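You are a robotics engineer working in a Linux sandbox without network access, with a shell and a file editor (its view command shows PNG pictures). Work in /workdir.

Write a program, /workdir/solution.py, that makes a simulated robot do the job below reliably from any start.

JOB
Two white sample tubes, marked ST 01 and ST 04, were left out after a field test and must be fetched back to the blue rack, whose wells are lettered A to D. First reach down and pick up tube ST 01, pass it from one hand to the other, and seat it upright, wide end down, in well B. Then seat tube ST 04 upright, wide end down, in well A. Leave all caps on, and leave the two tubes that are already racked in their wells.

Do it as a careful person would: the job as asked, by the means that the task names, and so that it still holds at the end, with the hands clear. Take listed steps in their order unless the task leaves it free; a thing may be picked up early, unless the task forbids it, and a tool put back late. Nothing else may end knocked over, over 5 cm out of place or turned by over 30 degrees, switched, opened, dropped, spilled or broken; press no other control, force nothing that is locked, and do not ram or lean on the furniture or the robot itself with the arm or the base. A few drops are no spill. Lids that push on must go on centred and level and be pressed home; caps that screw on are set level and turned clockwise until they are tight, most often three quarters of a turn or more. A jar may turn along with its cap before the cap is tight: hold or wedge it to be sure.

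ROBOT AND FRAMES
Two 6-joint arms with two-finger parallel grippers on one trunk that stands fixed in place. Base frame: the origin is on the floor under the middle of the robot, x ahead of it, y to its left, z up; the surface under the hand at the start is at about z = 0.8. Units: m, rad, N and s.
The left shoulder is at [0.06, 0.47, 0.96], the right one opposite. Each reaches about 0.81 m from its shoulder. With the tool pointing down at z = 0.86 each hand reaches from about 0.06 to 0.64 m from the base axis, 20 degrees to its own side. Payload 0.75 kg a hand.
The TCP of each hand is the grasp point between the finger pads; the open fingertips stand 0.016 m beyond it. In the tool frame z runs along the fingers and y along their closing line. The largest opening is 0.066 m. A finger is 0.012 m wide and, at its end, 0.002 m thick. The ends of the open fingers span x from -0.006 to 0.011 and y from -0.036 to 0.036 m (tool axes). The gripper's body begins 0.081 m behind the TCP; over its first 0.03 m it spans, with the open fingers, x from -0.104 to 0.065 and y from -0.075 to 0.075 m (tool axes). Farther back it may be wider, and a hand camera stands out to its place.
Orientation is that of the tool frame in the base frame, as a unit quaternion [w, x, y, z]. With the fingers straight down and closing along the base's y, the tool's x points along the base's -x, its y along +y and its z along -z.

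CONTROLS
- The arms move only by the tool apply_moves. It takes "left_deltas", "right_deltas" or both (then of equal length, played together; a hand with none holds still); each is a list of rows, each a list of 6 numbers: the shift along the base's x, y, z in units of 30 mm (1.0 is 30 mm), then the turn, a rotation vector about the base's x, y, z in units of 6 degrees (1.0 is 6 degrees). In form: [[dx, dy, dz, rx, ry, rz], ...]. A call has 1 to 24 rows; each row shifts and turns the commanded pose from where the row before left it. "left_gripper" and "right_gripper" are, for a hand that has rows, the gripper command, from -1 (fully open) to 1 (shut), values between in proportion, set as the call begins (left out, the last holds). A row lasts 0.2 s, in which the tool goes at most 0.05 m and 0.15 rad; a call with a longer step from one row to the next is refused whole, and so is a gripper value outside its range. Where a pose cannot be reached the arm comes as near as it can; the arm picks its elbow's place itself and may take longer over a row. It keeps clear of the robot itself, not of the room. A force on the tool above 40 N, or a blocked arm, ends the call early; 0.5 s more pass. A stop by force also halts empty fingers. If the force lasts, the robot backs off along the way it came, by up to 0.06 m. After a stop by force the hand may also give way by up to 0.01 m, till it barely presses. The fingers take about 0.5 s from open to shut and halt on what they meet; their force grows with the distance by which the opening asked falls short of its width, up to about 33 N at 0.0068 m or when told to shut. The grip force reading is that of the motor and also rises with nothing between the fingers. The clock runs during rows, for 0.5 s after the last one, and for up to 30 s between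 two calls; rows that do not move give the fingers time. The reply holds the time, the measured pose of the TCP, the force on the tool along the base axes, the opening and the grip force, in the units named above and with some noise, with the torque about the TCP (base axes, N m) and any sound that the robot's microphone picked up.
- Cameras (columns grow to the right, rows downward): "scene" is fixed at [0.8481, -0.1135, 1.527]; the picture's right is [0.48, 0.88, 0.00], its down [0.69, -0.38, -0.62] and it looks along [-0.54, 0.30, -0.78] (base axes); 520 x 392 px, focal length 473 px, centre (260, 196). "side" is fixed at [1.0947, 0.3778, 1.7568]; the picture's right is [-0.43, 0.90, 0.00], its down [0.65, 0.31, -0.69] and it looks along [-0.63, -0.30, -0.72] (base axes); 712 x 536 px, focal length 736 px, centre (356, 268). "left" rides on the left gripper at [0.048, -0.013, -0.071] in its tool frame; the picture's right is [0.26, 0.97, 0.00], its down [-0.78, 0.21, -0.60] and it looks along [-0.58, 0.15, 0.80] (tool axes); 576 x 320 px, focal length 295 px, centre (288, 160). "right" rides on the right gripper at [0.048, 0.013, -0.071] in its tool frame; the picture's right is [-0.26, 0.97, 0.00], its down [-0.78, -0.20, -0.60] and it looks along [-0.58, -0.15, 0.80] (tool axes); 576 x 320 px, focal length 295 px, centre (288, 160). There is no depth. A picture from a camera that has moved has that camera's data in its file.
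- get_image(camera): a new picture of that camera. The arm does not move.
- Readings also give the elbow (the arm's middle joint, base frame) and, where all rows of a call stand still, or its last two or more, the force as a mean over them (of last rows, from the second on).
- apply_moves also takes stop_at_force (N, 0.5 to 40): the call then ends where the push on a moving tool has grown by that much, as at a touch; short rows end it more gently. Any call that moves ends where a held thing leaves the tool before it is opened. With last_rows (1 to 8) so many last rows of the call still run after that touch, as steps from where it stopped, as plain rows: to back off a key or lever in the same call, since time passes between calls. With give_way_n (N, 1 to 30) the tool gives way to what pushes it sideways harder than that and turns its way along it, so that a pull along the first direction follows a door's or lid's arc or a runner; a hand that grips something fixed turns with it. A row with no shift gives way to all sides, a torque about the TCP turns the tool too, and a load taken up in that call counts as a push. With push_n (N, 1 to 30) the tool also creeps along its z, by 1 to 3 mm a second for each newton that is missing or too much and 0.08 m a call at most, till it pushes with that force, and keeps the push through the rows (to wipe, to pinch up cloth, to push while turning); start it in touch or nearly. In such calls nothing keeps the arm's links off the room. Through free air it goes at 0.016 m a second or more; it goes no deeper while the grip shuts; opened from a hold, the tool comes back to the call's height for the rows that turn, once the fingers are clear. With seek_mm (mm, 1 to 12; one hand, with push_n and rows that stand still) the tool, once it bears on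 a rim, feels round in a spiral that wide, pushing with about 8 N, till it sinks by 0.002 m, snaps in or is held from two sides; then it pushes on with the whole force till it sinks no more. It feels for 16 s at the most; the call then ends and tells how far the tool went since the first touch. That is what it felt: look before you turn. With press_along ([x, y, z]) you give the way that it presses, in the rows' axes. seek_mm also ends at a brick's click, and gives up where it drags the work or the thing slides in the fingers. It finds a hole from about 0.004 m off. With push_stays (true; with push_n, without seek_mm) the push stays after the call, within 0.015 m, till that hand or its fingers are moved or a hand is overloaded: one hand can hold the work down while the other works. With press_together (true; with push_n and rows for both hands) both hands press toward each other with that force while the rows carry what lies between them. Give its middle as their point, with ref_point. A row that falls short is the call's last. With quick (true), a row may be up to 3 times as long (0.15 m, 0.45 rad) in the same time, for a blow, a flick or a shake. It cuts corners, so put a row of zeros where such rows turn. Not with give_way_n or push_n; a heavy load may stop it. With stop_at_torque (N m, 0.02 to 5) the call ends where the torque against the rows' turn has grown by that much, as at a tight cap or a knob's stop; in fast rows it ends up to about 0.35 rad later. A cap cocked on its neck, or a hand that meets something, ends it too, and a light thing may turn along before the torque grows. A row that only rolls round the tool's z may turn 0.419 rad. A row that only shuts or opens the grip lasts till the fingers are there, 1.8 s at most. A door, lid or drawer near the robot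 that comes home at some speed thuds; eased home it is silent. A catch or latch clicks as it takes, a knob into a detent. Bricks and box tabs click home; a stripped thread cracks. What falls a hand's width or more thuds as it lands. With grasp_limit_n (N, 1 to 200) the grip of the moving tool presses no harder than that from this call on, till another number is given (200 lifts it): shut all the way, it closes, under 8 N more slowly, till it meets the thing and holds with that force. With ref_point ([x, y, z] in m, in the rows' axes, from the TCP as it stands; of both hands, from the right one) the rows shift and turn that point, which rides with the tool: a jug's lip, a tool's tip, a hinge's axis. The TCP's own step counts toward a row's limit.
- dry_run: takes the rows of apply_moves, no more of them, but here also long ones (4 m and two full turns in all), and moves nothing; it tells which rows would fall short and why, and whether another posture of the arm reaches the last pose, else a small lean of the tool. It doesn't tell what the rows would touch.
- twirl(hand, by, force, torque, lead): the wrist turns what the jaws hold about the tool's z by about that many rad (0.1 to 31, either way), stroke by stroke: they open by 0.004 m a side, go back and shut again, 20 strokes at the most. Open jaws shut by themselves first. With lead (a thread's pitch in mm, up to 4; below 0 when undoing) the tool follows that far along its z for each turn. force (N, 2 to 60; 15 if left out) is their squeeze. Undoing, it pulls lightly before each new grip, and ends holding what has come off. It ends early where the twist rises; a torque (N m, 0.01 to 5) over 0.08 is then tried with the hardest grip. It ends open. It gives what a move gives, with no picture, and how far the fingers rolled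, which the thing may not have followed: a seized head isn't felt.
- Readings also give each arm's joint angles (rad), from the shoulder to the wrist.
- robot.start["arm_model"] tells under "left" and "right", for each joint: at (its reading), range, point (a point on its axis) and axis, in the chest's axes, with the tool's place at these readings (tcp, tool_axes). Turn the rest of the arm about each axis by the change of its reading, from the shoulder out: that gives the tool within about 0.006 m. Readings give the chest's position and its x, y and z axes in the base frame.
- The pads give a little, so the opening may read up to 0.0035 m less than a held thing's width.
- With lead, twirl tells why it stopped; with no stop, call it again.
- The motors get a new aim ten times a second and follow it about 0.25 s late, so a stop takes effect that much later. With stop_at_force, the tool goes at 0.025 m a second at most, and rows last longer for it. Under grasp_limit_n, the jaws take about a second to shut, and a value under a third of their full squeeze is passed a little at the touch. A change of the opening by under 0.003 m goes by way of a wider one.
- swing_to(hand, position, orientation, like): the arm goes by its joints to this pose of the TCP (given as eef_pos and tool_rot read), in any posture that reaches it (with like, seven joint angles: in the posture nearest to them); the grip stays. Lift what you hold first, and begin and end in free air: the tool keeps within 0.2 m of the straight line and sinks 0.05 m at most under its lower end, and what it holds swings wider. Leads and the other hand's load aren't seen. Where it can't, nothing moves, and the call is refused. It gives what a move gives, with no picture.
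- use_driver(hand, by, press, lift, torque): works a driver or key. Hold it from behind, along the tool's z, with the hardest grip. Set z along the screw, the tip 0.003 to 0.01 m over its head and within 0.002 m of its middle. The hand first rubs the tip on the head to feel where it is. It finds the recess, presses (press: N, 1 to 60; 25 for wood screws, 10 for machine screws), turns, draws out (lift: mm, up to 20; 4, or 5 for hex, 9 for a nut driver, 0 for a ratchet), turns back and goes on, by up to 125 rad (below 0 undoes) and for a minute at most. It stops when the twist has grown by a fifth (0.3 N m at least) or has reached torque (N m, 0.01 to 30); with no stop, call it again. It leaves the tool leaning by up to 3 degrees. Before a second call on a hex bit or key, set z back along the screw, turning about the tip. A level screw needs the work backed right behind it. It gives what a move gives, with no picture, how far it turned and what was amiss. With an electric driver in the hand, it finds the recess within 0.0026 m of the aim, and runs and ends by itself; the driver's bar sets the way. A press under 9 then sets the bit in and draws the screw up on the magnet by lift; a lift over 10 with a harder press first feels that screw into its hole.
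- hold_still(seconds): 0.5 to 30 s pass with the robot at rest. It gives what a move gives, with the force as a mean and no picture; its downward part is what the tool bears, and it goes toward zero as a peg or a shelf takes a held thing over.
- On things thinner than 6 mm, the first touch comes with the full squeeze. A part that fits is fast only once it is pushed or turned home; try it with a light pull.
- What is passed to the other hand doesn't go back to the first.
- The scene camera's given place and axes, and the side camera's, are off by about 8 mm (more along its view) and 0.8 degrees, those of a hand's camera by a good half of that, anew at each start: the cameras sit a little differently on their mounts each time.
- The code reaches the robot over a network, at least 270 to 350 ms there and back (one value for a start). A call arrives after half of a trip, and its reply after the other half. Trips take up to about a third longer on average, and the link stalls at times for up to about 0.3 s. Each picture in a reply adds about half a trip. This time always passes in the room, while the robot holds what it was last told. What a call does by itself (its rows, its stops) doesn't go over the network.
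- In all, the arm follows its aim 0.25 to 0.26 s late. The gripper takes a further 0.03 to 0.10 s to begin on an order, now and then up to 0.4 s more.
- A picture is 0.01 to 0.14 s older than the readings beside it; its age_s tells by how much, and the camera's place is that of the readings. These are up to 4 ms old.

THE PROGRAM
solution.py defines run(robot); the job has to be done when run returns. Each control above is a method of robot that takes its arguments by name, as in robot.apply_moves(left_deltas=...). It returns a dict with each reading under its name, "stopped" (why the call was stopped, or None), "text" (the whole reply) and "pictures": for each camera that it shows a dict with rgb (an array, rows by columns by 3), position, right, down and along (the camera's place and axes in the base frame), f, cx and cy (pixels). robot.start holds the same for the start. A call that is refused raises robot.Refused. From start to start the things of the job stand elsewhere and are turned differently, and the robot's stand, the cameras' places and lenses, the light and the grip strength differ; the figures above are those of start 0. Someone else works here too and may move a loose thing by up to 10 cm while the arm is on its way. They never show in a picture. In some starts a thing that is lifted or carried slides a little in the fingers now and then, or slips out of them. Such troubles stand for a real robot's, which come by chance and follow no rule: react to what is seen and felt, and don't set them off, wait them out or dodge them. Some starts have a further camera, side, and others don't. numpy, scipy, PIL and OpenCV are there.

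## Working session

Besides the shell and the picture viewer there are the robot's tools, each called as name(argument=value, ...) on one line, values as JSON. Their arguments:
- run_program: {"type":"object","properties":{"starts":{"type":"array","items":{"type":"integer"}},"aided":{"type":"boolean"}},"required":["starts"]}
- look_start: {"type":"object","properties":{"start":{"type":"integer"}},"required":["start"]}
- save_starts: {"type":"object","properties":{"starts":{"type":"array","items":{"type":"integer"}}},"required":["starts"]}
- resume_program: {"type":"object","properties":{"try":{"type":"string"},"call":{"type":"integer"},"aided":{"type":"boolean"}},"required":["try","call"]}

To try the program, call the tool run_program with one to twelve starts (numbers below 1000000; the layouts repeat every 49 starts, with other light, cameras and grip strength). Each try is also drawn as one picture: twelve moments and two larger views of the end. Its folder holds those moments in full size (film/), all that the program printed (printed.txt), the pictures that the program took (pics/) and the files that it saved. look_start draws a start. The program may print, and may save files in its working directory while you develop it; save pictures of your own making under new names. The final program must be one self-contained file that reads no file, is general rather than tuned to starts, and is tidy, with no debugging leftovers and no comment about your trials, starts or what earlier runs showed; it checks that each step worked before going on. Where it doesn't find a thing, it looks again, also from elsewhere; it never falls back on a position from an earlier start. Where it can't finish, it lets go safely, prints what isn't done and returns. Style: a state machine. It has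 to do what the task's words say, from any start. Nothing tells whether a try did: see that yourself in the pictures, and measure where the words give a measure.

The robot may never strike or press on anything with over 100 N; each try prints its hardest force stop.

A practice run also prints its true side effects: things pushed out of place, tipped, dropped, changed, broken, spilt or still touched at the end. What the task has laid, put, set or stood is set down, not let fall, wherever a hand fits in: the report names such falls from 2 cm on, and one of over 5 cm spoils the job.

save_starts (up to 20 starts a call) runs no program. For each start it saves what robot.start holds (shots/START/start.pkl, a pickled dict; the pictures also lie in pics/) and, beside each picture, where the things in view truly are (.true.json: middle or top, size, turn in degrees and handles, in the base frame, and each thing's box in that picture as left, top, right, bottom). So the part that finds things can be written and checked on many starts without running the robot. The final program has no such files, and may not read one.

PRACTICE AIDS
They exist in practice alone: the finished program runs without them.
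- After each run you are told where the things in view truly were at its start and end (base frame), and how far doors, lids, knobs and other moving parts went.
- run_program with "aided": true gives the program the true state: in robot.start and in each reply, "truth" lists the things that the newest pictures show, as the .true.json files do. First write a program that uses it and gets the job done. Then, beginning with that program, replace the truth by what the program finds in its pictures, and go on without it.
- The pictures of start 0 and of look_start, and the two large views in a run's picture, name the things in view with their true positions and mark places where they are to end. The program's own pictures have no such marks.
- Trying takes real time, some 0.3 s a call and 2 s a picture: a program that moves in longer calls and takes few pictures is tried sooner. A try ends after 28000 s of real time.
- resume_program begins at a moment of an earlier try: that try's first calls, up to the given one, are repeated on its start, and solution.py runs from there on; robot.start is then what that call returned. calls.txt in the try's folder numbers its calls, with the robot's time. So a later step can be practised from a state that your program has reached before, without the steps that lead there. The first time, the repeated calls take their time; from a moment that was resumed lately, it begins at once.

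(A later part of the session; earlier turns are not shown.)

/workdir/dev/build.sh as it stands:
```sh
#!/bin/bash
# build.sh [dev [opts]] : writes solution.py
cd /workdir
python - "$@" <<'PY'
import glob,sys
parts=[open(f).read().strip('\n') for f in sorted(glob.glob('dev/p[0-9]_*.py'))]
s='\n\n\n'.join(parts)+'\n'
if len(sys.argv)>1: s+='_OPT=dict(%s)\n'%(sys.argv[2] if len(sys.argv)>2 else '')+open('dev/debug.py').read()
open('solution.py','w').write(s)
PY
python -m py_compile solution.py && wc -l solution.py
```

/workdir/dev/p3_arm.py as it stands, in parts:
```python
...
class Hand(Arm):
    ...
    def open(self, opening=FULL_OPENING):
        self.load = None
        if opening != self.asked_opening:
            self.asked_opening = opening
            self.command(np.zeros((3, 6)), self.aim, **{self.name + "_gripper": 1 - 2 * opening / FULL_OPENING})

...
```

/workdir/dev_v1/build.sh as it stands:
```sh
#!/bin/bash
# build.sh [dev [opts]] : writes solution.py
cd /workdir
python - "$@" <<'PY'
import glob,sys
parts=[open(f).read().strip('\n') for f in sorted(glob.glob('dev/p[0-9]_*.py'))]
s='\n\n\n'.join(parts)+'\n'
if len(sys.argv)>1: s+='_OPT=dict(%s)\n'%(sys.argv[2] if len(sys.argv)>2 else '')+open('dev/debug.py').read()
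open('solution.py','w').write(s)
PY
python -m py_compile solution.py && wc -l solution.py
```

View /workdir/runs/049_start32/film.png

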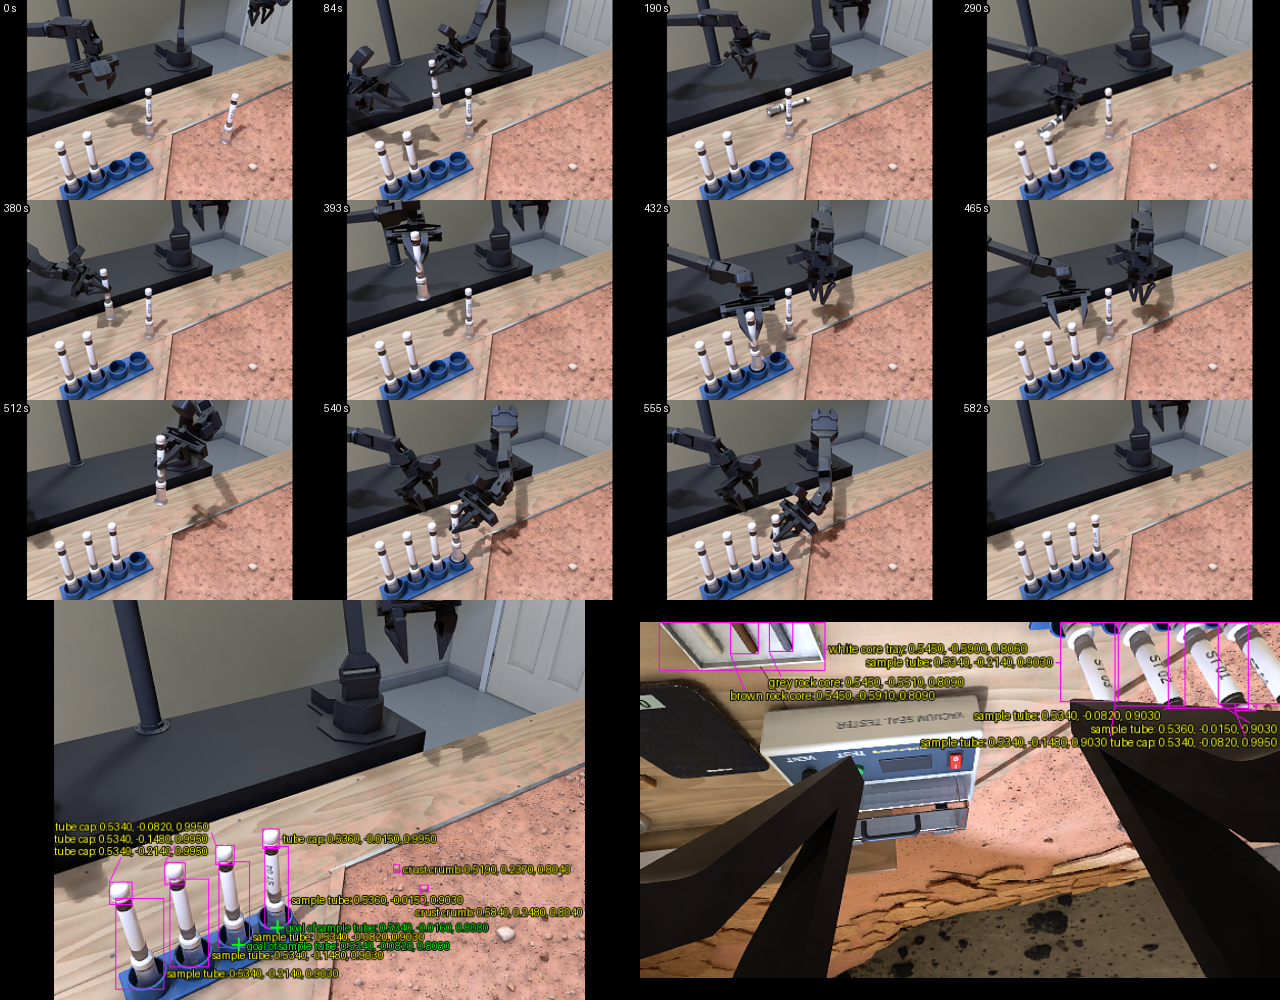

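```bash
cd /workdir/dev; ./build.sh; grep -c _OPT ../solution.py; awk 'length>120' ../solution.py; cp ../solution.py old/solution_clean_050.py; python -m pyflakes ../solution.py 2>&1 | head
```

```text
2093 solution.py
0
python3.13: No module named pyflakes
```

run_program(starts=[188302,277030,100277,296797,248522,682242,228737,184877,588075,336552,774862,746122])

```text
start 188302: the program ran to its end; ended at 330 s after 207 calls; force stops 0; side effects: none; picture: runs/050_start188302/film.png
truly, at the start (base frame, m): sample tube middle [0.505, 0.308, 0.895], turned -82.0 degrees; rack well B top [0.534, -0.032, 0.808], turned -90.0 degrees; sample tube middle [0.305, 0.14, 0.895], turned -109.0 degrees; rack well A top [0.534, 0.034, 0.808], turned -90.0 degrees; tube cap middle [0.305, 0.14, 0.986], turned -109.0 degrees; tube cap middle [0.505, 0.308, 0.986], turned -82.0 degrees; tube cap middle [0.534, -0.098, 0.995], turned -80.0 degrees; tube cap middle [0.534, -0.164, 0.995], turned -105.0 degrees; sample tube middle [0.534, -0.098, 0.903], turned -80.0 degrees; sample tube middle [0.534, -0.164, 0.903], turned -105.0 degrees; blue tube rack middle [0.53, -0.065, 0.819], turned -90.0 degrees; crust crumb middle [0.505, 0.259, 0.804], turned -71.0 degrees; crust crumb middle [0.52, 0.285, 0.804], turned -39.0 degrees; crust crumb middle [0.555, 0.247, 0.803], turned 88.0 degrees; crust crumb middle [0.564, 0.262, 0.803], turned 82.0 degrees; crust crumb middle [0.554, 0.371, 0.804], turned 0.0 degrees
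truly, at the end (base frame, m): sample tube middle [0.534, -0.032, 0.903], turned 119.0 degrees; rack well B top [0.534, -0.032, 0.808], turned -90.0 degrees; sample tube middle [0.534, 0.034, 0.903], turned 102.0 degrees; rack well A top [0.534, 0.034, 0.808], turned -90.0 degrees; tube cap middle [0.534, -0.164, 0.995], turned -105.0 degrees; tube cap middle [0.534, -0.098, 0.995], turned -80.0 degrees; crust crumb middle [0.521, 0.285, 0.804], turned -40.0 degrees; crust crumb middle [0.554, 0.371, 0.804], turned 0.0 degrees; crust crumb middle [0.557, 0.415, 0.804], turned -38.0 degrees; crust crumb middle [0.505, 0.259, 0.804], turned -71.0 degrees; sample tube middle [0.534, -0.164, 0.903], turned -105.0 degrees; grey rock core middle [0.545, -0.501, 0.809], turned -90.0 degrees; crust crumb middle [0.564, 0.262, 0.803], turned 82.0 degrees; crust crumb middle [0.584, 0.298, 0.804], turned 28.0 degrees; crust crumb middle [0.555, 0.247, 0.803], turned 88.0 degrees; brown rock core middle [0.545, -0.541, 0.809], turned -90.0 degrees
truly, parts that move: tester power switch turns from 0 (shut) to 18 (open) degrees: -0 at the start, -0 to -0 on the way, -0 at the end
Both tubes are seated in their wells.

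start 277030: the program ran to its end; ended at 315 s after 209 calls; force stops 0; side effects: none; picture: runs/050_start277030/film.png
truly, at the start (base frame, m): sample tube middle [0.555, 0.364, 0.895], turned -47.0 degrees; rack well B top [0.584, -0.032, 0.808], turned -90.0 degrees; sample tube middle [0.424, 0.301, 0.895], turned 55.0 degrees; rack well A top [0.584, 0.034, 0.808], turned -90.0 degrees; tube cap middle [0.424, 0.301, 0.986], turned 55.0 degrees; tube cap middle [0.555, 0.364, 0.986], turned -47.0 degrees; tube cap middle [0.584, -0.098, 0.995], turned -80.0 degrees; tube cap middle [0.584, -0.164, 0.995], turned -105.0 degrees; sample tube middle [0.584, -0.098, 0.903], turned -80.0 degrees; crust crumb middle [0.555, 0.259, 0.804], turned -71.0 degrees; crust crumb middle [0.569, 0.287, 0.804], turned -37.0 degrees; sample tube middle [0.584, -0.164, 0.903], turned -105.0 degrees; blue tube rack middle [0.58, -0.065, 0.819], turned -90.0 degrees; crust crumb middle [0.614, 0.262, 0.803], turned 82.0 degrees; crust crumb middle [0.604, 0.371, 0.804], turned 0.0 degrees; crust crumb middle [0.634, 0.298, 0.804], turned 28.0 degrees
truly, at the end (base frame, m): sample tube middle [0.585, -0.033, 0.903], turned -128.0 degrees; rack well B top [0.584, -0.032, 0.808], turned -90.0 degrees; sample tube middle [0.583, 0.035, 0.903], turned 108.0 degrees; rack well A top [0.584, 0.034, 0.808], turned -90.0 degrees; tube cap middle [0.584, -0.164, 0.995], turned -105.0 degrees; tube cap middle [0.584, -0.098, 0.995], turned -80.0 degrees; crust crumb middle [0.569, 0.287, 0.804], turned -37.0 degrees; sample tube middle [0.584, -0.164, 0.903], turned -105.0 degrees; crust crumb middle [0.555, 0.259, 0.804], turned -71.0 degrees;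 grey rock core middle [0.595, -0.501, 0.809], turned -90.0 degrees; crust crumb middle [0.604, 0.371, 0.804], turned 0.0 degrees; crust crumb middle [0.607, 0.415, 0.804], turned -38.0 degrees; brown rock core middle [0.595, -0.541, 0.809], turned -90.0 degrees; white core tray middle [0.595, -0.54, 0.806], turned -90.0 degrees; cream rock core middle [0.595, -0.581, 0.809], turned -90.0 degrees; crust crumb middle [0.614, 0.262, 0.803], turned 82.0 degrees
truly, parts that move: tester power switch turns from 0 (shut) to 18 (open) degrees: -0 at the start, -0 to -0 on the way, -0 at the end
Both tubes are seated in their wells.

start 100277: the program ran to its end; ended at 273 s after 187 calls; force stops 0; side effects: none; picture: runs/050_start100277/film.png
truly, at the start (base frame, m): sample tube middle [0.5, 0.312, 0.895], turned -42.0 degrees; rack well B top [0.534, -0.032, 0.808], turned -90.0 degrees; sample tube middle [0.321, 0.19, 0.895], turned -76.0 degrees; rack well A top [0.534, 0.034, 0.808], turned -90.0 degrees; tube cap middle [0.321, 0.19, 0.986], turned -76.0 degrees; tube cap middle [0.5, 0.312, 0.986], turned -42.0 degrees; tube cap middle [0.534, -0.098, 0.995], turned -80.0 degrees; tube cap middle [0.534, -0.164, 0.995], turned -105.0 degrees; sample tube middle [0.534, -0.098, 0.903], turned -80.0 degrees; sample tube middle [0.534, -0.164, 0.903], turned -105.0 degrees; blue tube rack middle [0.53, -0.065, 0.819], turned -90.0 degrees; crust crumb middle [0.505, 0.259, 0.804], turned -71.0 degrees; crust crumb middle [0.519, 0.287, 0.804], turned -37.0 degrees; crust crumb middle [0.554, 0.371, 0.804], turned 0.0 degrees; crust crumb middle [0.584, 0.298, 0.804], turned 28.0 degrees; crust crumb middle [0.557, 0.415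, 0.804], turned -38.0 degrees
truly, at the end (base frame, m): sample tube middle [0.534, -0.032, 0.903], turned 156.0 degrees; rack well B top [0.534, -0.032, 0.808], turned -90.0 degrees; sample tube middle [0.536, 0.034, 0.903], turned -1.0 degrees; rack well A top [0.534, 0.034, 0.808], turned -90.0 degrees; tube cap middle [0.534, -0.164, 0.995], turned -105.0 degrees; tube cap middle [0.534, -0.098, 0.995], turned -80.0 degrees; sample tube middle [0.534, -0.164, 0.903], turned -105.0 degrees; crust crumb middle [0.519, 0.287, 0.804], turned -37.0 degrees; crust crumb middle [0.505, 0.259, 0.804], turned -71.0 degrees; grey rock core middle [0.545, -0.501, 0.809], turned -90.0 degrees; brown rock core middle [0.545, -0.541, 0.809], turned -90.0 degrees; white core tray middle [0.545, -0.54, 0.806], turned -90.0 degrees; crust crumb middle [0.584, 0.298, 0.804], turned 28.0 degrees; tube cap middle [0.534, -0.032, 0.995], turned 156.0 degrees; cream rock core middle [0.545, -0.581, 0.809], turned -90.0 degrees; sample tube middle [0.534, -0.098, 0.903], turned -80.0 degrees
Both tubes are seated in their wells.

start 296797: the program ran to its end; ended at 298 s after 198 calls; force stops 0; side effects: none; picture: runs/050_start296797/film.png
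truly, at the start (base frame, m): sample tube middle [0.524, 0.271, 0.895], turned -168.0 degrees; rack well B top [0.534, -0.082, 0.808], turned -90.0 degrees; sample tube middle [0.292, 0.188, 0.895], turned 36.0 degrees; rack well A top [0.534, -0.016, 0.808], turned -90.0 degrees; tube cap middle [0.292, 0.188, 0.986], turned 36.0 degrees; tube cap middle [0.524, 0.271, 0.986], turned -168.0 degrees; tube cap middle [0.534, -0.148, 0.995], turned -80.0 degrees; crust crumb middle [0.519, 0.237, 0.804], turned -37.0 degrees; crust crumb middle [0.505, 0.209, 0.804], turned -71.0 degrees; crust crumb middle [0.554, 0.321, 0.804], turned 0.0 degrees; tube cap middle [0.534, -0.214, 0.995], turned -105.0 degrees; crust crumb middle [0.557, 0.365, 0.804], turned -38.0 degrees; sample tube middle [0.534, -0.148, 0.903], turned -80.0 degrees; crust crumb middle [0.564, 0.212, 0.803], turned 82.0 degrees; crust crumb middle [0.584, 0.248, 0.804], turned 28.0 degrees; sample tube middle [0.534, -0.214, 0.903], turned -105.0 degrees
truly, at the end (base frame, m): sample tube middle [0.534, -0.082, 0.903], turned 37.0 degrees; rack well B top [0.534, -0.082, 0.808], turned -90.0 degrees; sample tube middle [0.533, -0.016, 0.903], turned -105.0 degrees; rack well A top [0.534, -0.016, 0.808], turned -90.0 degrees; tube cap middle [0.534, -0.214, 0.995], turned -105.0 degrees; tube cap middle [0.534, -0.148, 0.995], turned -80.0 degrees; sample tube middle [0.534, -0.214, 0.903], turned -105.0 degrees; tube cap middle [0.534, -0.082, 0.995], turned 37.0 degrees; crust crumb middle [0.519, 0.237, 0.804], turned -37.0 degrees; crust crumb middle [0.573, 0.441, 0.803], turned -72.0 degrees; sample tube middle [0.534, -0.148, 0.903], turned -80.0 degrees; crust crumb middle [0.505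, 0.209, 0.804], turned -71.0 degrees; grey rock core middle [0.545, -0.551, 0.809], turned -90.0 degrees; crust crumb middle [0.618, 0.452, 0.803], turned -78.0 degrees; crust crumb middle [0.564, 0.212, 0.803], turned 82.0 degrees; brown rock core middle [0.545, -0.591, 0.809], turned -90.0 degrees
truly, parts that move: tester power switch turns from 0 (shut) to 18 (open) degrees: -0 at the start, -0 to -0 on the way, -0 at the end
Both tubes are seated in their wells.

start 248522: the program ran to its end; ended at 310 s after 219 calls; force stops 0; side effects: none; picture: runs/050_start248522/film.png
truly, at the start (base frame, m): sample tube middle [0.568, 0.171, 0.895], turned 50.0 degrees; rack well B top [0.534, -0.082, 0.808], turned -90.0 degrees; sample tube middle [0.362, 0.036, 0.895], turned -65.0 degrees; rack well A top [0.534, -0.016, 0.808], turned -90.0 degrees; tube cap middle [0.362, 0.036, 0.986], turned -65.0 degrees; tube cap middle [0.534, -0.148, 0.995], turned -80.0 degrees; tube cap middle [0.534, -0.214, 0.995], turned -105.0 degrees; sample tube middle [0.534, -0.148, 0.903], turned -80.0 degrees; sample tube middle [0.534, -0.214, 0.903], turned -105.0 degrees; blue tube rack middle [0.53, -0.115, 0.819], turned -90.0 degrees; gravel stone middle [0.487, 0.776, 0.805], turned 44.0 degrees; tube cap middle [0.568, 0.171, 0.986], turned 50.0 degrees; gravel stone middle [0.497, 0.79, 0.803], turned -33.0 degrees; pebble middle [0.496, 0.813, 0.804], turned -47.0 degrees; gravel stone middle [0.493, 0.839, 0.805], turned -20.0 degrees; gravel stone middle [0.486, 0.866, 0.804], turned 48.0 degrees
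truly, at the end (base frame, m): sample tube middle [0.532, -0.081, 0.903], turned -82.0 degrees; rack well B top [0.533, -0.082, 0.808], turned -90.0 degrees; sample tube middle [0.532, -0.015, 0.903], turned -97.0 degrees; rack well A top [0.532, -0.016, 0.808], turned -90.0 degrees; tube cap middle [0.534, -0.214, 0.995], turned -105.0 degrees; tube cap middle [0.533, -0.148, 0.995], turned -80.0 degrees; sample tube middle [0.534, -0.214, 0.903], turned -105.0 degrees; tube cap middle [0.532, -0.081, 0.995], turned -82.0 degrees; crust crumb middle [0.557, 0.365, 0.804], turned -38.0 degrees; sample tube middle [0.533, -0.148, 0.903], turned -80.0 degrees; crust crumb middle [0.554, 0.321, 0.804], turned 0.0 degrees; crust crumb middle [0.519, 0.237, 0.804], turned -37.0 degrees; crust crumb middle [0.505, 0.552, 0.803], turned -69.0 degrees; crust crumb middle [0.573, 0.441, 0.803], turned -72.0 degrees; crust crumb middle [0.505, 0.209, 0.804], turned -71.0 degrees; grey rock core middle [0.545, -0.551, 0.809], turned -90.0 degrees
Both tubes are seated in their wells.

start 682242: the program ran to its end; ended at 325 s after 223 calls; force stops 0; side effects: none; picture: runs/050_start682242/film.png
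truly, at the start (base frame, m): sample tube middle [0.579, 0.117, 0.895], turned 127.0 degrees; rack well B top [0.534, -0.082, 0.808], turned -90.0 degrees; sample tube middle [0.308, 0.057, 0.895], turned 32.0 degrees; rack well A top [0.534, -0.016, 0.808], turned -90.0 degrees; tube cap middle [0.308, 0.057, 0.986], turned 32.0 degrees; tube cap middle [0.579, 0.117, 0.986], turned 127.0 degrees; crust crumb middle [0.505, 0.209, 0.804], turned -71.0 degrees; crust crumb middle [0.519, 0.237, 0.804], turned -37.0 degrees; tube cap middle [0.534, -0.148, 0.995], turned -80.0 degrees; tube cap middle [0.534, -0.214, 0.995], turned -105.0 degrees; crust crumb middle [0.564, 0.212, 0.803], turned 82.0 degrees; crust crumb middle [0.554, 0.321, 0.804], turned 0.0 degrees; crust crumb middle [0.584, 0.248, 0.804], turned 28.0 degrees; crust crumb middle [0.557, 0.365, 0.804], turned -38.0 degrees; sample tube middle [0.534, -0.148, 0.903], turned -80.0 degrees; crust crumb middle [0.627, 0.24, 0.803], turned 70.0 degrees
truly, at the end (base frame, m): sample tube middle [0.535, -0.083, 0.903], turned -26.0 degrees; rack well B top [0.534, -0.082, 0.808], turned -90.0 degrees; sample tube middle [0.534, -0.016, 0.903], turned 13.0 degrees; rack well A top [0.534, -0.016, 0.808], turned -90.0 degrees; tube cap middle [0.534, -0.214, 0.995], turned -105.0 degrees; tube cap middle [0.534, -0.148, 0.995], turned -80.0 degrees; sample tube middle [0.534, -0.214, 0.903], turned -105.0 degrees; tube cap middle [0.535, -0.083, 0.995], turned -26.0 degrees; crust crumb middle [0.557, 0.365, 0.804], turned -38.0 degrees; crust crumb middle [0.554, 0.321, 0.804], turned 0.0 degrees; sample tube middle [0.534, -0.148, 0.903], turned -80.0 degrees; crust crumb middle [0.519, 0.237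, 0.804], turned -37.0 degrees; crust crumb middle [0.505, 0.209, 0.804], turned -71.0 degrees; grey rock core middle [0.545, -0.551, 0.809], turned -90.0 degrees; crust crumb middle [0.584, 0.248, 0.804], turned 28.0 degrees; crust crumb middle [0.564, 0.212, 0.803], turned 82.0 degrees
Both tubes are seated in their wells.

start 228737: the program ran to its end; ended at 320 s after 217 calls; force stops 0; side effects: none; picture: runs/050_start228737/film.png
truly, at the start (base frame, m): sample tube middle [0.631, 0.284, 0.895], turned 175.0 degrees; rack well B top [0.584, -0.082, 0.808], turned -90.0 degrees; sample tube middle [0.483, 0.167, 0.895], turned -134.0 degrees; rack well A top [0.584, -0.016, 0.808], turned -90.0 degrees; tube cap middle [0.584, -0.148, 0.995], turned -80.0 degrees; tube cap middle [0.483, 0.167, 0.986], turned -134.0 degrees; sample tube middle [0.584, -0.148, 0.903], turned -80.0 degrees; tube cap middle [0.584, -0.214, 0.995], turned -105.0 degrees; blue tube rack middle [0.58, -0.115, 0.819], turned -90.0 degrees; sample tube middle [0.584, -0.214, 0.903], turned -105.0 degrees; gravel stone middle [0.537, 0.776, 0.805], turned 44.0 degrees; pebble middle [0.546, 0.813, 0.804], turned -47.0 degrees; gravel stone middle [0.547, 0.79, 0.803], turned -33.0 degrees; gravel stone middle [0.543, 0.839, 0.805], turned -20.0 degrees; gravel stone middle [0.536, 0.866, 0.804], turned 48.0 degrees; pebble middle [0.567, 0.793, 0.804], turned -64.0 degrees
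truly, at the end (base frame, m): sample tube middle [0.585, -0.082, 0.903], turned 22.0 degrees; rack well B top [0.584, -0.082, 0.808], turned -90.0 degrees; sample tube middle [0.585, -0.016, 0.903], turned -168.0 degrees; rack well A top [0.584, -0.016, 0.808], turned -90.0 degrees; tube cap middle [0.584, -0.214, 0.995], turned -105.0 degrees; tube cap middle [0.584, -0.148, 0.995], turned -80.0 degrees; sample tube middle [0.584, -0.214, 0.903], turned -105.0 degrees; crust crumb middle [0.607, 0.365, 0.804], turned -38.0 degrees; tube cap middle [0.585, -0.082, 0.995], turned 22.0 degrees; crust crumb middle [0.569, 0.237, 0.804], turned -37.0 degrees; sample tube middle [0.584, -0.148, 0.903], turned -80.0 degrees; grey rock core middle [0.595, -0.551, 0.809], turned -90.0 degrees; crust crumb middle [0.634, 0.248, 0.804], turned 28.0 degrees
truly, parts that move: tester power switch turns from 0 (shut) to 18 (open) degrees: -0 at the start, -0 to -0 on the way, -0 at the end
Both tubes are seated in their wells.

start 184877: the program ran to its end; ended at 277 s after 203 calls; force stops 0; side effects: none; picture: runs/050_start184877/film.png
truly, at the start (base frame, m): sample tube middle [0.517, 0.24, 0.895], turned 175.0 degrees; rack well B top [0.534, -0.082, 0.808], turned -90.0 degrees; sample tube middle [0.442, 0.076, 0.895], turned 172.0 degrees; rack well A top [0.534, -0.016, 0.808], turned -90.0 degrees; tube cap middle [0.534, -0.148, 0.995], turned -80.0 degrees; tube cap middle [0.442, 0.076, 0.986], turned 172.0 degrees; tube cap middle [0.517, 0.24, 0.986], turned 175.0 degrees; tube cap middle [0.534, -0.214, 0.995], turned -105.0 degrees; sample tube middle [0.534, -0.148, 0.903], turned -80.0 degrees; sample tube middle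 [0.534, -0.214, 0.903], turned -105.0 degrees; blue tube rack middle [0.53, -0.115, 0.819], turned -90.0 degrees; crust crumb middle [0.505, 0.209, 0.804], turned -71.0 degrees; crust crumb middle [0.555, 0.197, 0.803], turned 88.0 degrees; crust crumb middle [0.554, 0.321, 0.804], turned 0.0 degrees; crust crumb middle [0.564, 0.212, 0.803], turned 82.0 degrees; crust crumb middle [0.584, 0.248, 0.804], turned 28.0 degrees
truly, at the end (base frame, m): sample tube middle [0.534, -0.081, 0.903], turned 13.0 degrees; rack well B top [0.534, -0.082, 0.808], turned -90.0 degrees; sample tube middle [0.534, -0.016, 0.903], turned 123.0 degrees; rack well A top [0.534, -0.016, 0.808], turned -90.0 degrees; tube cap middle [0.534, -0.214, 0.995], turned -105.0 degrees; tube cap middle [0.534, -0.148, 0.995], turned -80.0 degrees; sample tube middle [0.534, -0.214, 0.903], turned -105.0 degrees; tube cap middle [0.534, -0.081, 0.995], turned 13.0 degrees; sample tube middle [0.534, -0.148, 0.903], turned -80.0 degrees; crust crumb middle [0.519, 0.237, 0.804], turned -37.0 degrees; grey rock core middle [0.545, -0.551, 0.809], turned -90.0 degrees; crust crumb middle [0.505, 0.209, 0.804], turned -71.0 degrees; brown rock core middle [0.545, -0.591, 0.809], turned -90.0 degrees; white core tray middle [0.545, -0.59, 0.806], turned -90.0 degrees; crust crumb middle [0.584, 0.248, 0.804], turned 28.0 degrees; crust crumb middle [0.564, 0.212, 0.803], turned 82.0 degrees
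Both tubes are seated in their wells.

start 588075: the program ran to its end; ended at 311 s after 207 calls; force stops 0; side effects: none; picture: runs/050_start588075/film.png
truly, at the start (base frame, m): sample tube middle [0.525, 0.319, 0.895], turned -173.0 degrees; rack well B top [0.534, -0.082, 0.808], turned -90.0 degrees; sample tube middle [0.387, 0.104, 0.895], turned -132.0 degrees; rack well A top [0.534, -0.016, 0.808], turned -90.0 degrees; tube cap middle [0.387, 0.104, 0.986], turned -132.0 degrees; tube cap middle [0.525, 0.319, 0.986], turned -173.0 degrees; tube cap middle [0.534, -0.148, 0.995], turned -80.0 degrees; tube cap middle [0.534, -0.214, 0.995], turned -105.0 degrees; sample tube middle [0.534, -0.148, 0.903], turned -80.0 degrees; crust crumb middle [0.519, 0.237, 0.804], turned -37.0 degrees; crust crumb middle [0.505, 0.209, 0.804], turned -71.0 degrees; sample tube middle [0.534, -0.214, 0.903], turned -105.0 degrees; blue tube rack middle [0.53, -0.115, 0.819], turned -90.0 degrees; crust crumb middle [0.554, 0.321, 0.804], turned 0.0 degrees; crust crumb middle [0.557, 0.365, 0.804], turned -38.0 degrees; crust crumb middle [0.564, 0.212, 0.803], turned 82.0 degrees
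truly, at the end (base frame, m): sample tube middle [0.534, -0.082, 0.903], turned 13.0 degrees; rack well B top [0.534, -0.082, 0.808], turned -90.0 degrees; sample tube middle [0.533, -0.016, 0.903], turned -164.0 degrees; rack well A top [0.534, -0.016, 0.808], turned -90.0 degrees; tube cap middle [0.534, -0.214, 0.995], turned -105.0 degrees; tube cap middle [0.534, -0.148, 0.995], turned -80.0 degrees; sample tube middle [0.534, -0.214, 0.903], turned -105.0 degrees; tube cap middle [0.534, -0.082, 0.995], turned 13.0 degrees; crust crumb middle [0.557, 0.365, 0.804], turned -38.0 degrees; sample tube middle [0.534, -0.148, 0.903], turned -80.0 degrees; crust crumb middle [0.554, 0.321, 0.804], turned 0.0 degrees; crust crumb middle [0.519, 0.237, 0.804], turned -37.0 degrees; crust crumb middle [0.505, 0.209, 0.804], turned -71.0 degrees; grey rock core middle [0.545, -0.551, 0.809], turned -90.0 degrees; crust crumb middle [0.584, 0.248, 0.804], turned 28.0 degrees; brown rock core middle [0.545, -0.591, 0.809], turned -90.0 degrees
truly, parts that move: tester power switch turns from 0 (shut) to 18 (open) degrees: -0 at the start, -0 to -0 on the way, -0 at the end
Both tubes are seated in their wells.

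start 336552: the program ran to its end; ended at 299 s after 219 calls; force stops 0; side effects: none; picture: runs/050_start336552/film.png
truly, at the start (base frame, m): sample tube middle [0.541, 0.165, 0.895], turned 103.0 degrees; rack well B top [0.534, -0.082, 0.808], turned -90.0 degrees; sample tube middle [0.442, 0.07, 0.895], turned 126.0 degrees; rack well A top [0.534, -0.016, 0.808], turned -90.0 degrees; tube cap middle [0.534, -0.148, 0.995], turned -80.0 degrees; tube cap middle [0.534, -0.214, 0.995], turned -105.0 degrees; tube cap middle [0.442, 0.07, 0.986], turned 126.0 degrees; sample tube middle [0.534, -0.148, 0.903], turned -80.0 degrees; sample tube middle [0.534, -0.214, 0.903], turned -105.0 degrees; blue tube rack middle [0.53, -0.115, 0.819], turned -90.0 degrees; gravel stone middle [0.487, 0.776, 0.805], turned 44.0 degrees; gravel stone middle [0.497, 0.79, 0.803], turned -33.0 degrees; pebble middle [0.496, 0.813, 0.804], turned -47.0 degrees; gravel stone middle [0.493, 0.839, 0.805], turned -20.0 degrees; pebble middle [0.517, 0.793, 0.804], turned -64.0 degrees; crust crumb middle [0.519, 0.706, 0.803], turned -22.0 degrees
truly, at the end (base frame, m): sample tube middle [0.535, -0.08, 0.903], turned -33.0 degrees; rack well B top [0.534, -0.082, 0.808], turned -90.0 degrees; sample tube middle [0.533, -0.016, 0.903], turned 88.0 degrees; rack well A top [0.534, -0.016, 0.808], turned -90.0 degrees; tube cap middle [0.534, -0.214, 0.995], turned -105.0 degrees; tube cap middle [0.534, -0.148, 0.995], turned -80.0 degrees; sample tube middle [0.534, -0.214, 0.903], turned -105.0 degrees; tube cap middle [0.535, -0.08, 0.995], turned -33.0 degrees; crust crumb middle [0.554, 0.321, 0.804], turned 0.0 degrees; sample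 tube middle [0.534, -0.148, 0.903], turned -80.0 degrees; crust crumb middle [0.519, 0.237, 0.804], turned -37.0 degrees; crust crumb middle [0.505, 0.209, 0.804], turned -71.0 degrees; grey rock core middle [0.545, -0.551, 0.809], turned -90.0 degrees; crust crumb middle [0.584, 0.248, 0.804], turned 28.0 degrees; crust crumb middle [0.564, 0.212, 0.803], turned 82.0 degrees; brown rock core middle [0.545, -0.591, 0.809], turned -90.0 degrees
truly, parts that move: tester power switch turns from 0 (shut) to 18 (open) degrees: -0 at the start, -0 to -0 on the way, -0 at the end
Both tubes are seated in their wells.

start 774862: the program ran to its end; ended at 303 s after 219 calls; force stops 0; side effects: none; picture: runs/050_start774862/film.png
truly, at the start (base frame, m): sample tube middle [0.565, 0.272, 0.895], turned 66.0 degrees; rack well B top [0.584, -0.082, 0.808], turned -90.0 degrees; sample tube middle [0.447, 0.171, 0.895], turned 89.0 degrees; rack well A top [0.584, -0.016, 0.808], turned -90.0 degrees; tube cap middle [0.447, 0.171, 0.986], turned 89.0 degrees; tube cap middle [0.565, 0.272, 0.986], turned 66.0 degrees; tube cap middle [0.584, -0.148, 0.995], turned -80.0 degrees; crust crumb middle [0.569, 0.237, 0.804], turned -37.0 degrees; crust crumb middle [0.555, 0.209, 0.804], turned -71.0 degrees; sample tube middle [0.584, -0.148, 0.903], turned -80.0 degrees; tube cap middle [0.584, -0.214, 0.995], turned -105.0 degrees; crust crumb middle [0.604, 0.321, 0.804], turned 0.0 degrees; crust crumb middle [0.607, 0.365, 0.804], turned -38.0 degrees; crust crumb middle [0.605, 0.197, 0.803], turned 88.0 degrees; crust crumb middle [0.614, 0.212, 0.803], turned 82.0 degrees; blue tube rack middle [0.58, -0.115, 0.819], turned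 -90.0 degrees
truly, at the end (base frame, m): sample tube middle [0.586, -0.081, 0.903], turned -90.0 degrees; rack well B top [0.584, -0.082, 0.808], turned -90.0 degrees; sample tube middle [0.585, -0.016, 0.903], turned 77.0 degrees; rack well A top [0.584, -0.016, 0.808], turned -90.0 degrees; tube cap middle [0.584, -0.214, 0.995], turned -105.0 degrees; tube cap middle [0.584, -0.148, 0.995], turned -80.0 degrees; sample tube middle [0.584, -0.214, 0.903], turned -105.0 degrees; tube cap middle [0.586, -0.081, 0.995], turned -90.0 degrees; sample tube middle [0.584, -0.148, 0.903], turned -80.0 degrees; crust crumb middle [0.569, 0.237, 0.804], turned -37.0 degrees; crust crumb middle [0.555, 0.209, 0.804], turned -71.0 degrees; grey rock core middle [0.595, -0.551, 0.809], turned -90.0 degrees; brown rock core middle [0.595, -0.591, 0.809], turned -90.0 degrees
Both tubes are seated in their wells.

start 746122: the program ran to its end; ended at 309 s after 201 calls; force stops 0; side effects: none; picture: runs/050_start746122/film.png
truly, at the start (base frame, m): sample tube middle [0.589, 0.294, 0.895], turned -170.0 degrees; rack well B top [0.534, -0.082, 0.808], turned -90.0 degrees; sample tube middle [0.358, 0.146, 0.895], turned -5.0 degrees; rack well A top [0.534, -0.016, 0.808], turned -90.0 degrees; tube cap middle [0.358, 0.146, 0.986], turned -5.0 degrees; tube cap middle [0.534, -0.148, 0.995], turned -80.0 degrees; tube cap middle [0.534, -0.214, 0.995], turned -105.0 degrees; sample tube middle [0.534, -0.148, 0.903], turned -80.0 degrees; sample tube middle [0.534, -0.214, 0.903], turned -105.0 degrees; blue tube rack middle [0.53, -0.115, 0.819], turned -90.0 degrees; tube cap middle [0.589, 0.294, 0.986], turned -170.0 degrees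; crust crumb middle [0.505, 0.209, 0.804], turned -71.0 degrees; crust crumb middle [0.519, 0.237, 0.804], turned -37.0 degrees; crust crumb middle [0.555, 0.197, 0.803], turned 88.0 degrees; crust crumb middle [0.554, 0.321, 0.804], turned 0.0 degrees; crust crumb middle [0.564, 0.212, 0.803], turned 82.0 degrees
truly, at the end (base frame, m): sample tube middle [0.535, -0.081, 0.903], turned 17.0 degrees; rack well B top [0.534, -0.082, 0.808], turned -90.0 degrees; sample tube middle [0.534, -0.016, 0.903], turned -146.0 degrees; rack well A top [0.534, -0.016, 0.808], turned -90.0 degrees; tube cap middle [0.534, -0.214, 0.995], turned -105.0 degrees; tube cap middle [0.534, -0.148, 0.995], turned -80.0 degrees; sample tube middle [0.534, -0.214, 0.903], turned -105.0 degrees; crust crumb middle [0.557, 0.365, 0.804], turned -38.0 degrees; crust crumb middle [0.554, 0.321, 0.804], turned 0.0 degrees; tube cap middle [0.535, -0.081, 0.995], turned 17.0 degrees; crust crumb middle [0.519, 0.237, 0.804], turned -37.0 degrees; crust crumb middle [0.573, 0.441, 0.803], turned -72.0 degrees; sample tube middle [0.534, -0.148, 0.903], turned -80.0 degrees; crust crumb middle [0.505, 0.209, 0.804], turned -71.0 degrees; grey rock core middle [0.545, -0.551, 0.809], turned -90.0 degrees; crust crumb middle [0.584, 0.248, 0.804], turned 28.0 degrees
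Both tubes are seated in their wells.
```

```bash
cd /workdir/runs; ls 050_start188302 050_start188302/film; ls 050_start188302/pics | head -70 | tr '\n' ' '; sed -n 1,90p 050_start188302/calls.txt | tr '\n' ';'
```

```text
050_start188302:
calls.txt
film
film.png
pics
printed.txt
solution.py

050_start188302/film:
00_0s.png
01_33s.png
02_56s.png
03_87s.png
04_121s.png
05_170s.png
06_199s.png
07_225s.png
08_252s.png
09_276s.png
10_301s.png
11_330s.png
000_left.json 000_left.png 000_right.json 000_right.png 000_scene.json 000_scene.png 000_side.json 000_side.png 001_scene.json 001_scene.png 002_side.json 002_side.png 003_scene.json 003_scene.png 004_side.json 004_side.png 005_left.json 005_left.png 006_right.json 006_right.png 014_scene.json 014_scene.png 015_left.json 015_left.png 019_scene.json 019_scene.png 021_scene.json 021_scene.png 023_scene.json 023_scene.png 025_scene.json 025_scene.png 026_left.json 026_left.png 029_left.json 029_left.png 032_left.json 032_left.png 036_scene.json 036_scene.png 037_side.json 037_side.png 041_scene.json 041_scene.png 043_scene.json 043_scene.png 044_side.json 044_side.png 046_scene.json 046_scene.png 047_side.json 047_side.png 049_scene.json 049_scene.png 051_scene.json 051_scene.png 052_side.json 052_side.png 058_scene.json 058_scene.png 059_side.json 059_side.png 060_right.json 060_right.png 062_right.json 062_right.png 067_right.json 067_right.png 073_scene.json 073_scene.png 1 0.4 s get_image;2 1.0 s get_image;3 7.0 s get_image;4 8.3 s get_image;5 9.6 s get_image;6 10.5 s get_image;7 16.9 s swing_to;8 18.4 s swing_to;9 20.0 s swing_to;10 21.5 s swing_to;11 22.9 s swing_to;12 23.2 s get_image;13 23.9 s get_image;14 26.8 s apply_moves;15 29.2 s apply_moves;16 29.6 s get_image;17 32.2 s apply_moves;18 32.6 s get_image;19 34.6 s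 swing_to;20 35.0 s get_image;21 36.9 s swing_to;22 37.3 s get_image;23 38.0 s get_image;24 40.8 s apply_moves;25 42.3 s apply_moves;26 42.7 s get_image;27 45.3 s apply_moves;28 45.7 s get_image;29 48.4 s apply_moves;30 50.9 s apply_moves;31 51.4 s get_image;32 51.9 s get_image;33 54.6 s swing_to;34 56.5 s swing_to;35 56.9 s get_image;36 59.5 s apply_moves;37 59.9 s get_image;38 60.6 s get_image;39 63.1 s apply_moves;40 63.5 s get_image;41 64.2 s get_image;42 66.9 s apply_moves;43 67.4 s get_image;44 70.1 s apply_moves;45 70.5 s get_image;46 71.1 s get_image;47 73.8 s swing_to;48 75.7 s swing_to;49 77.5 s swing_to;50 79.0 s apply_moves;51 79.5 s get_image;52 80.1 s get_image;53 80.9 s get_image;54 83.6 s apply_moves;55 84.0 s get_image;56 86.6 s apply_moves;57 88.1 s apply_moves;58 89.6 s apply_moves;59 90.0 s get_image;60 92.8 s apply_moves;61 94.8 s apply_moves;62 97.9 s apply_moves;63 98.4 s get_image;64 99.0 s get_image;65 103.4 s apply_moves;66 107.0 s apply_moves;67 108.6 s swing_to;68 111.6 s apply_moves;69 112.0 s get_image;70 116.1 s apply_moves;71 116.5 s get_image;72 117.3 s get_image;73 118.3 s get_image;74 121.0 s apply_moves;75 121.4 s get_image;76 123.9 s apply_moves;77 127.2 s apply_moves;78 127.6 s get_image;79 129.8 s apply_moves;80 130.2 s get_image;81 131.0 s get_image;82 131.8 s get_image;83 132.4 s get_image;84 135.1 s apply_moves;85 135.5 s get_image;86 136.4 s get_image;87 137.0 s get_image;88 139.6 s apply_moves;89 141.1 s apply_moves;90 142.7 s apply_moves;
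```

View /workdir/runs/050_start277030/film.png

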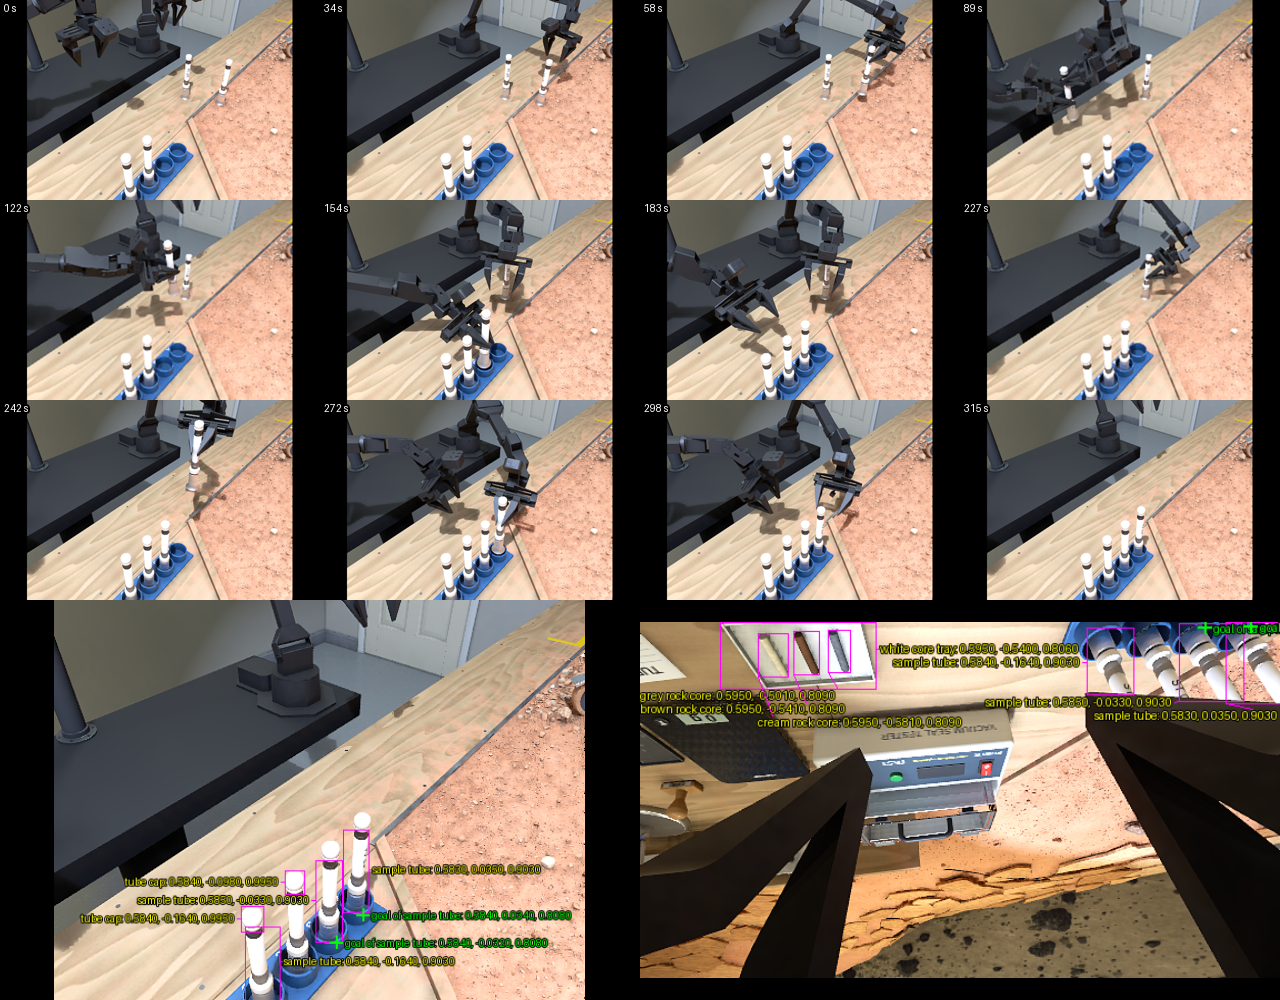

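```bash
cd /workdir/runs; python - <<'EOF'
import glob,os
from PIL import Image,ImageDraw
ds=sorted(glob.glob('050_start*'))
for k in (0,1):
    W,H=250,188; cols=[1,2,3,4,5,9,11]
    M=Image.new('RGB',(W*len(cols),H*6))
    for r,d in enumerate(ds[6*k:6*k+6]):
        fs=sorted(glob.glob(d+'/film/*.png'))
        for c,i in enumerate(cols):
            im=Image.open(fs[i]).convert('RGB').resize((W,H),Image.LANCZOS); ImageDraw.Draw(im).text((3,3),d[9:]+' '+os.path.basename(fs[i])[3:-4],fill=(255,255,0)); M.paste(im,(c*W,r*H))
    M.save(f'/workdir/dev/final_{k}.png')
EOF
```

```text
(no output)
```

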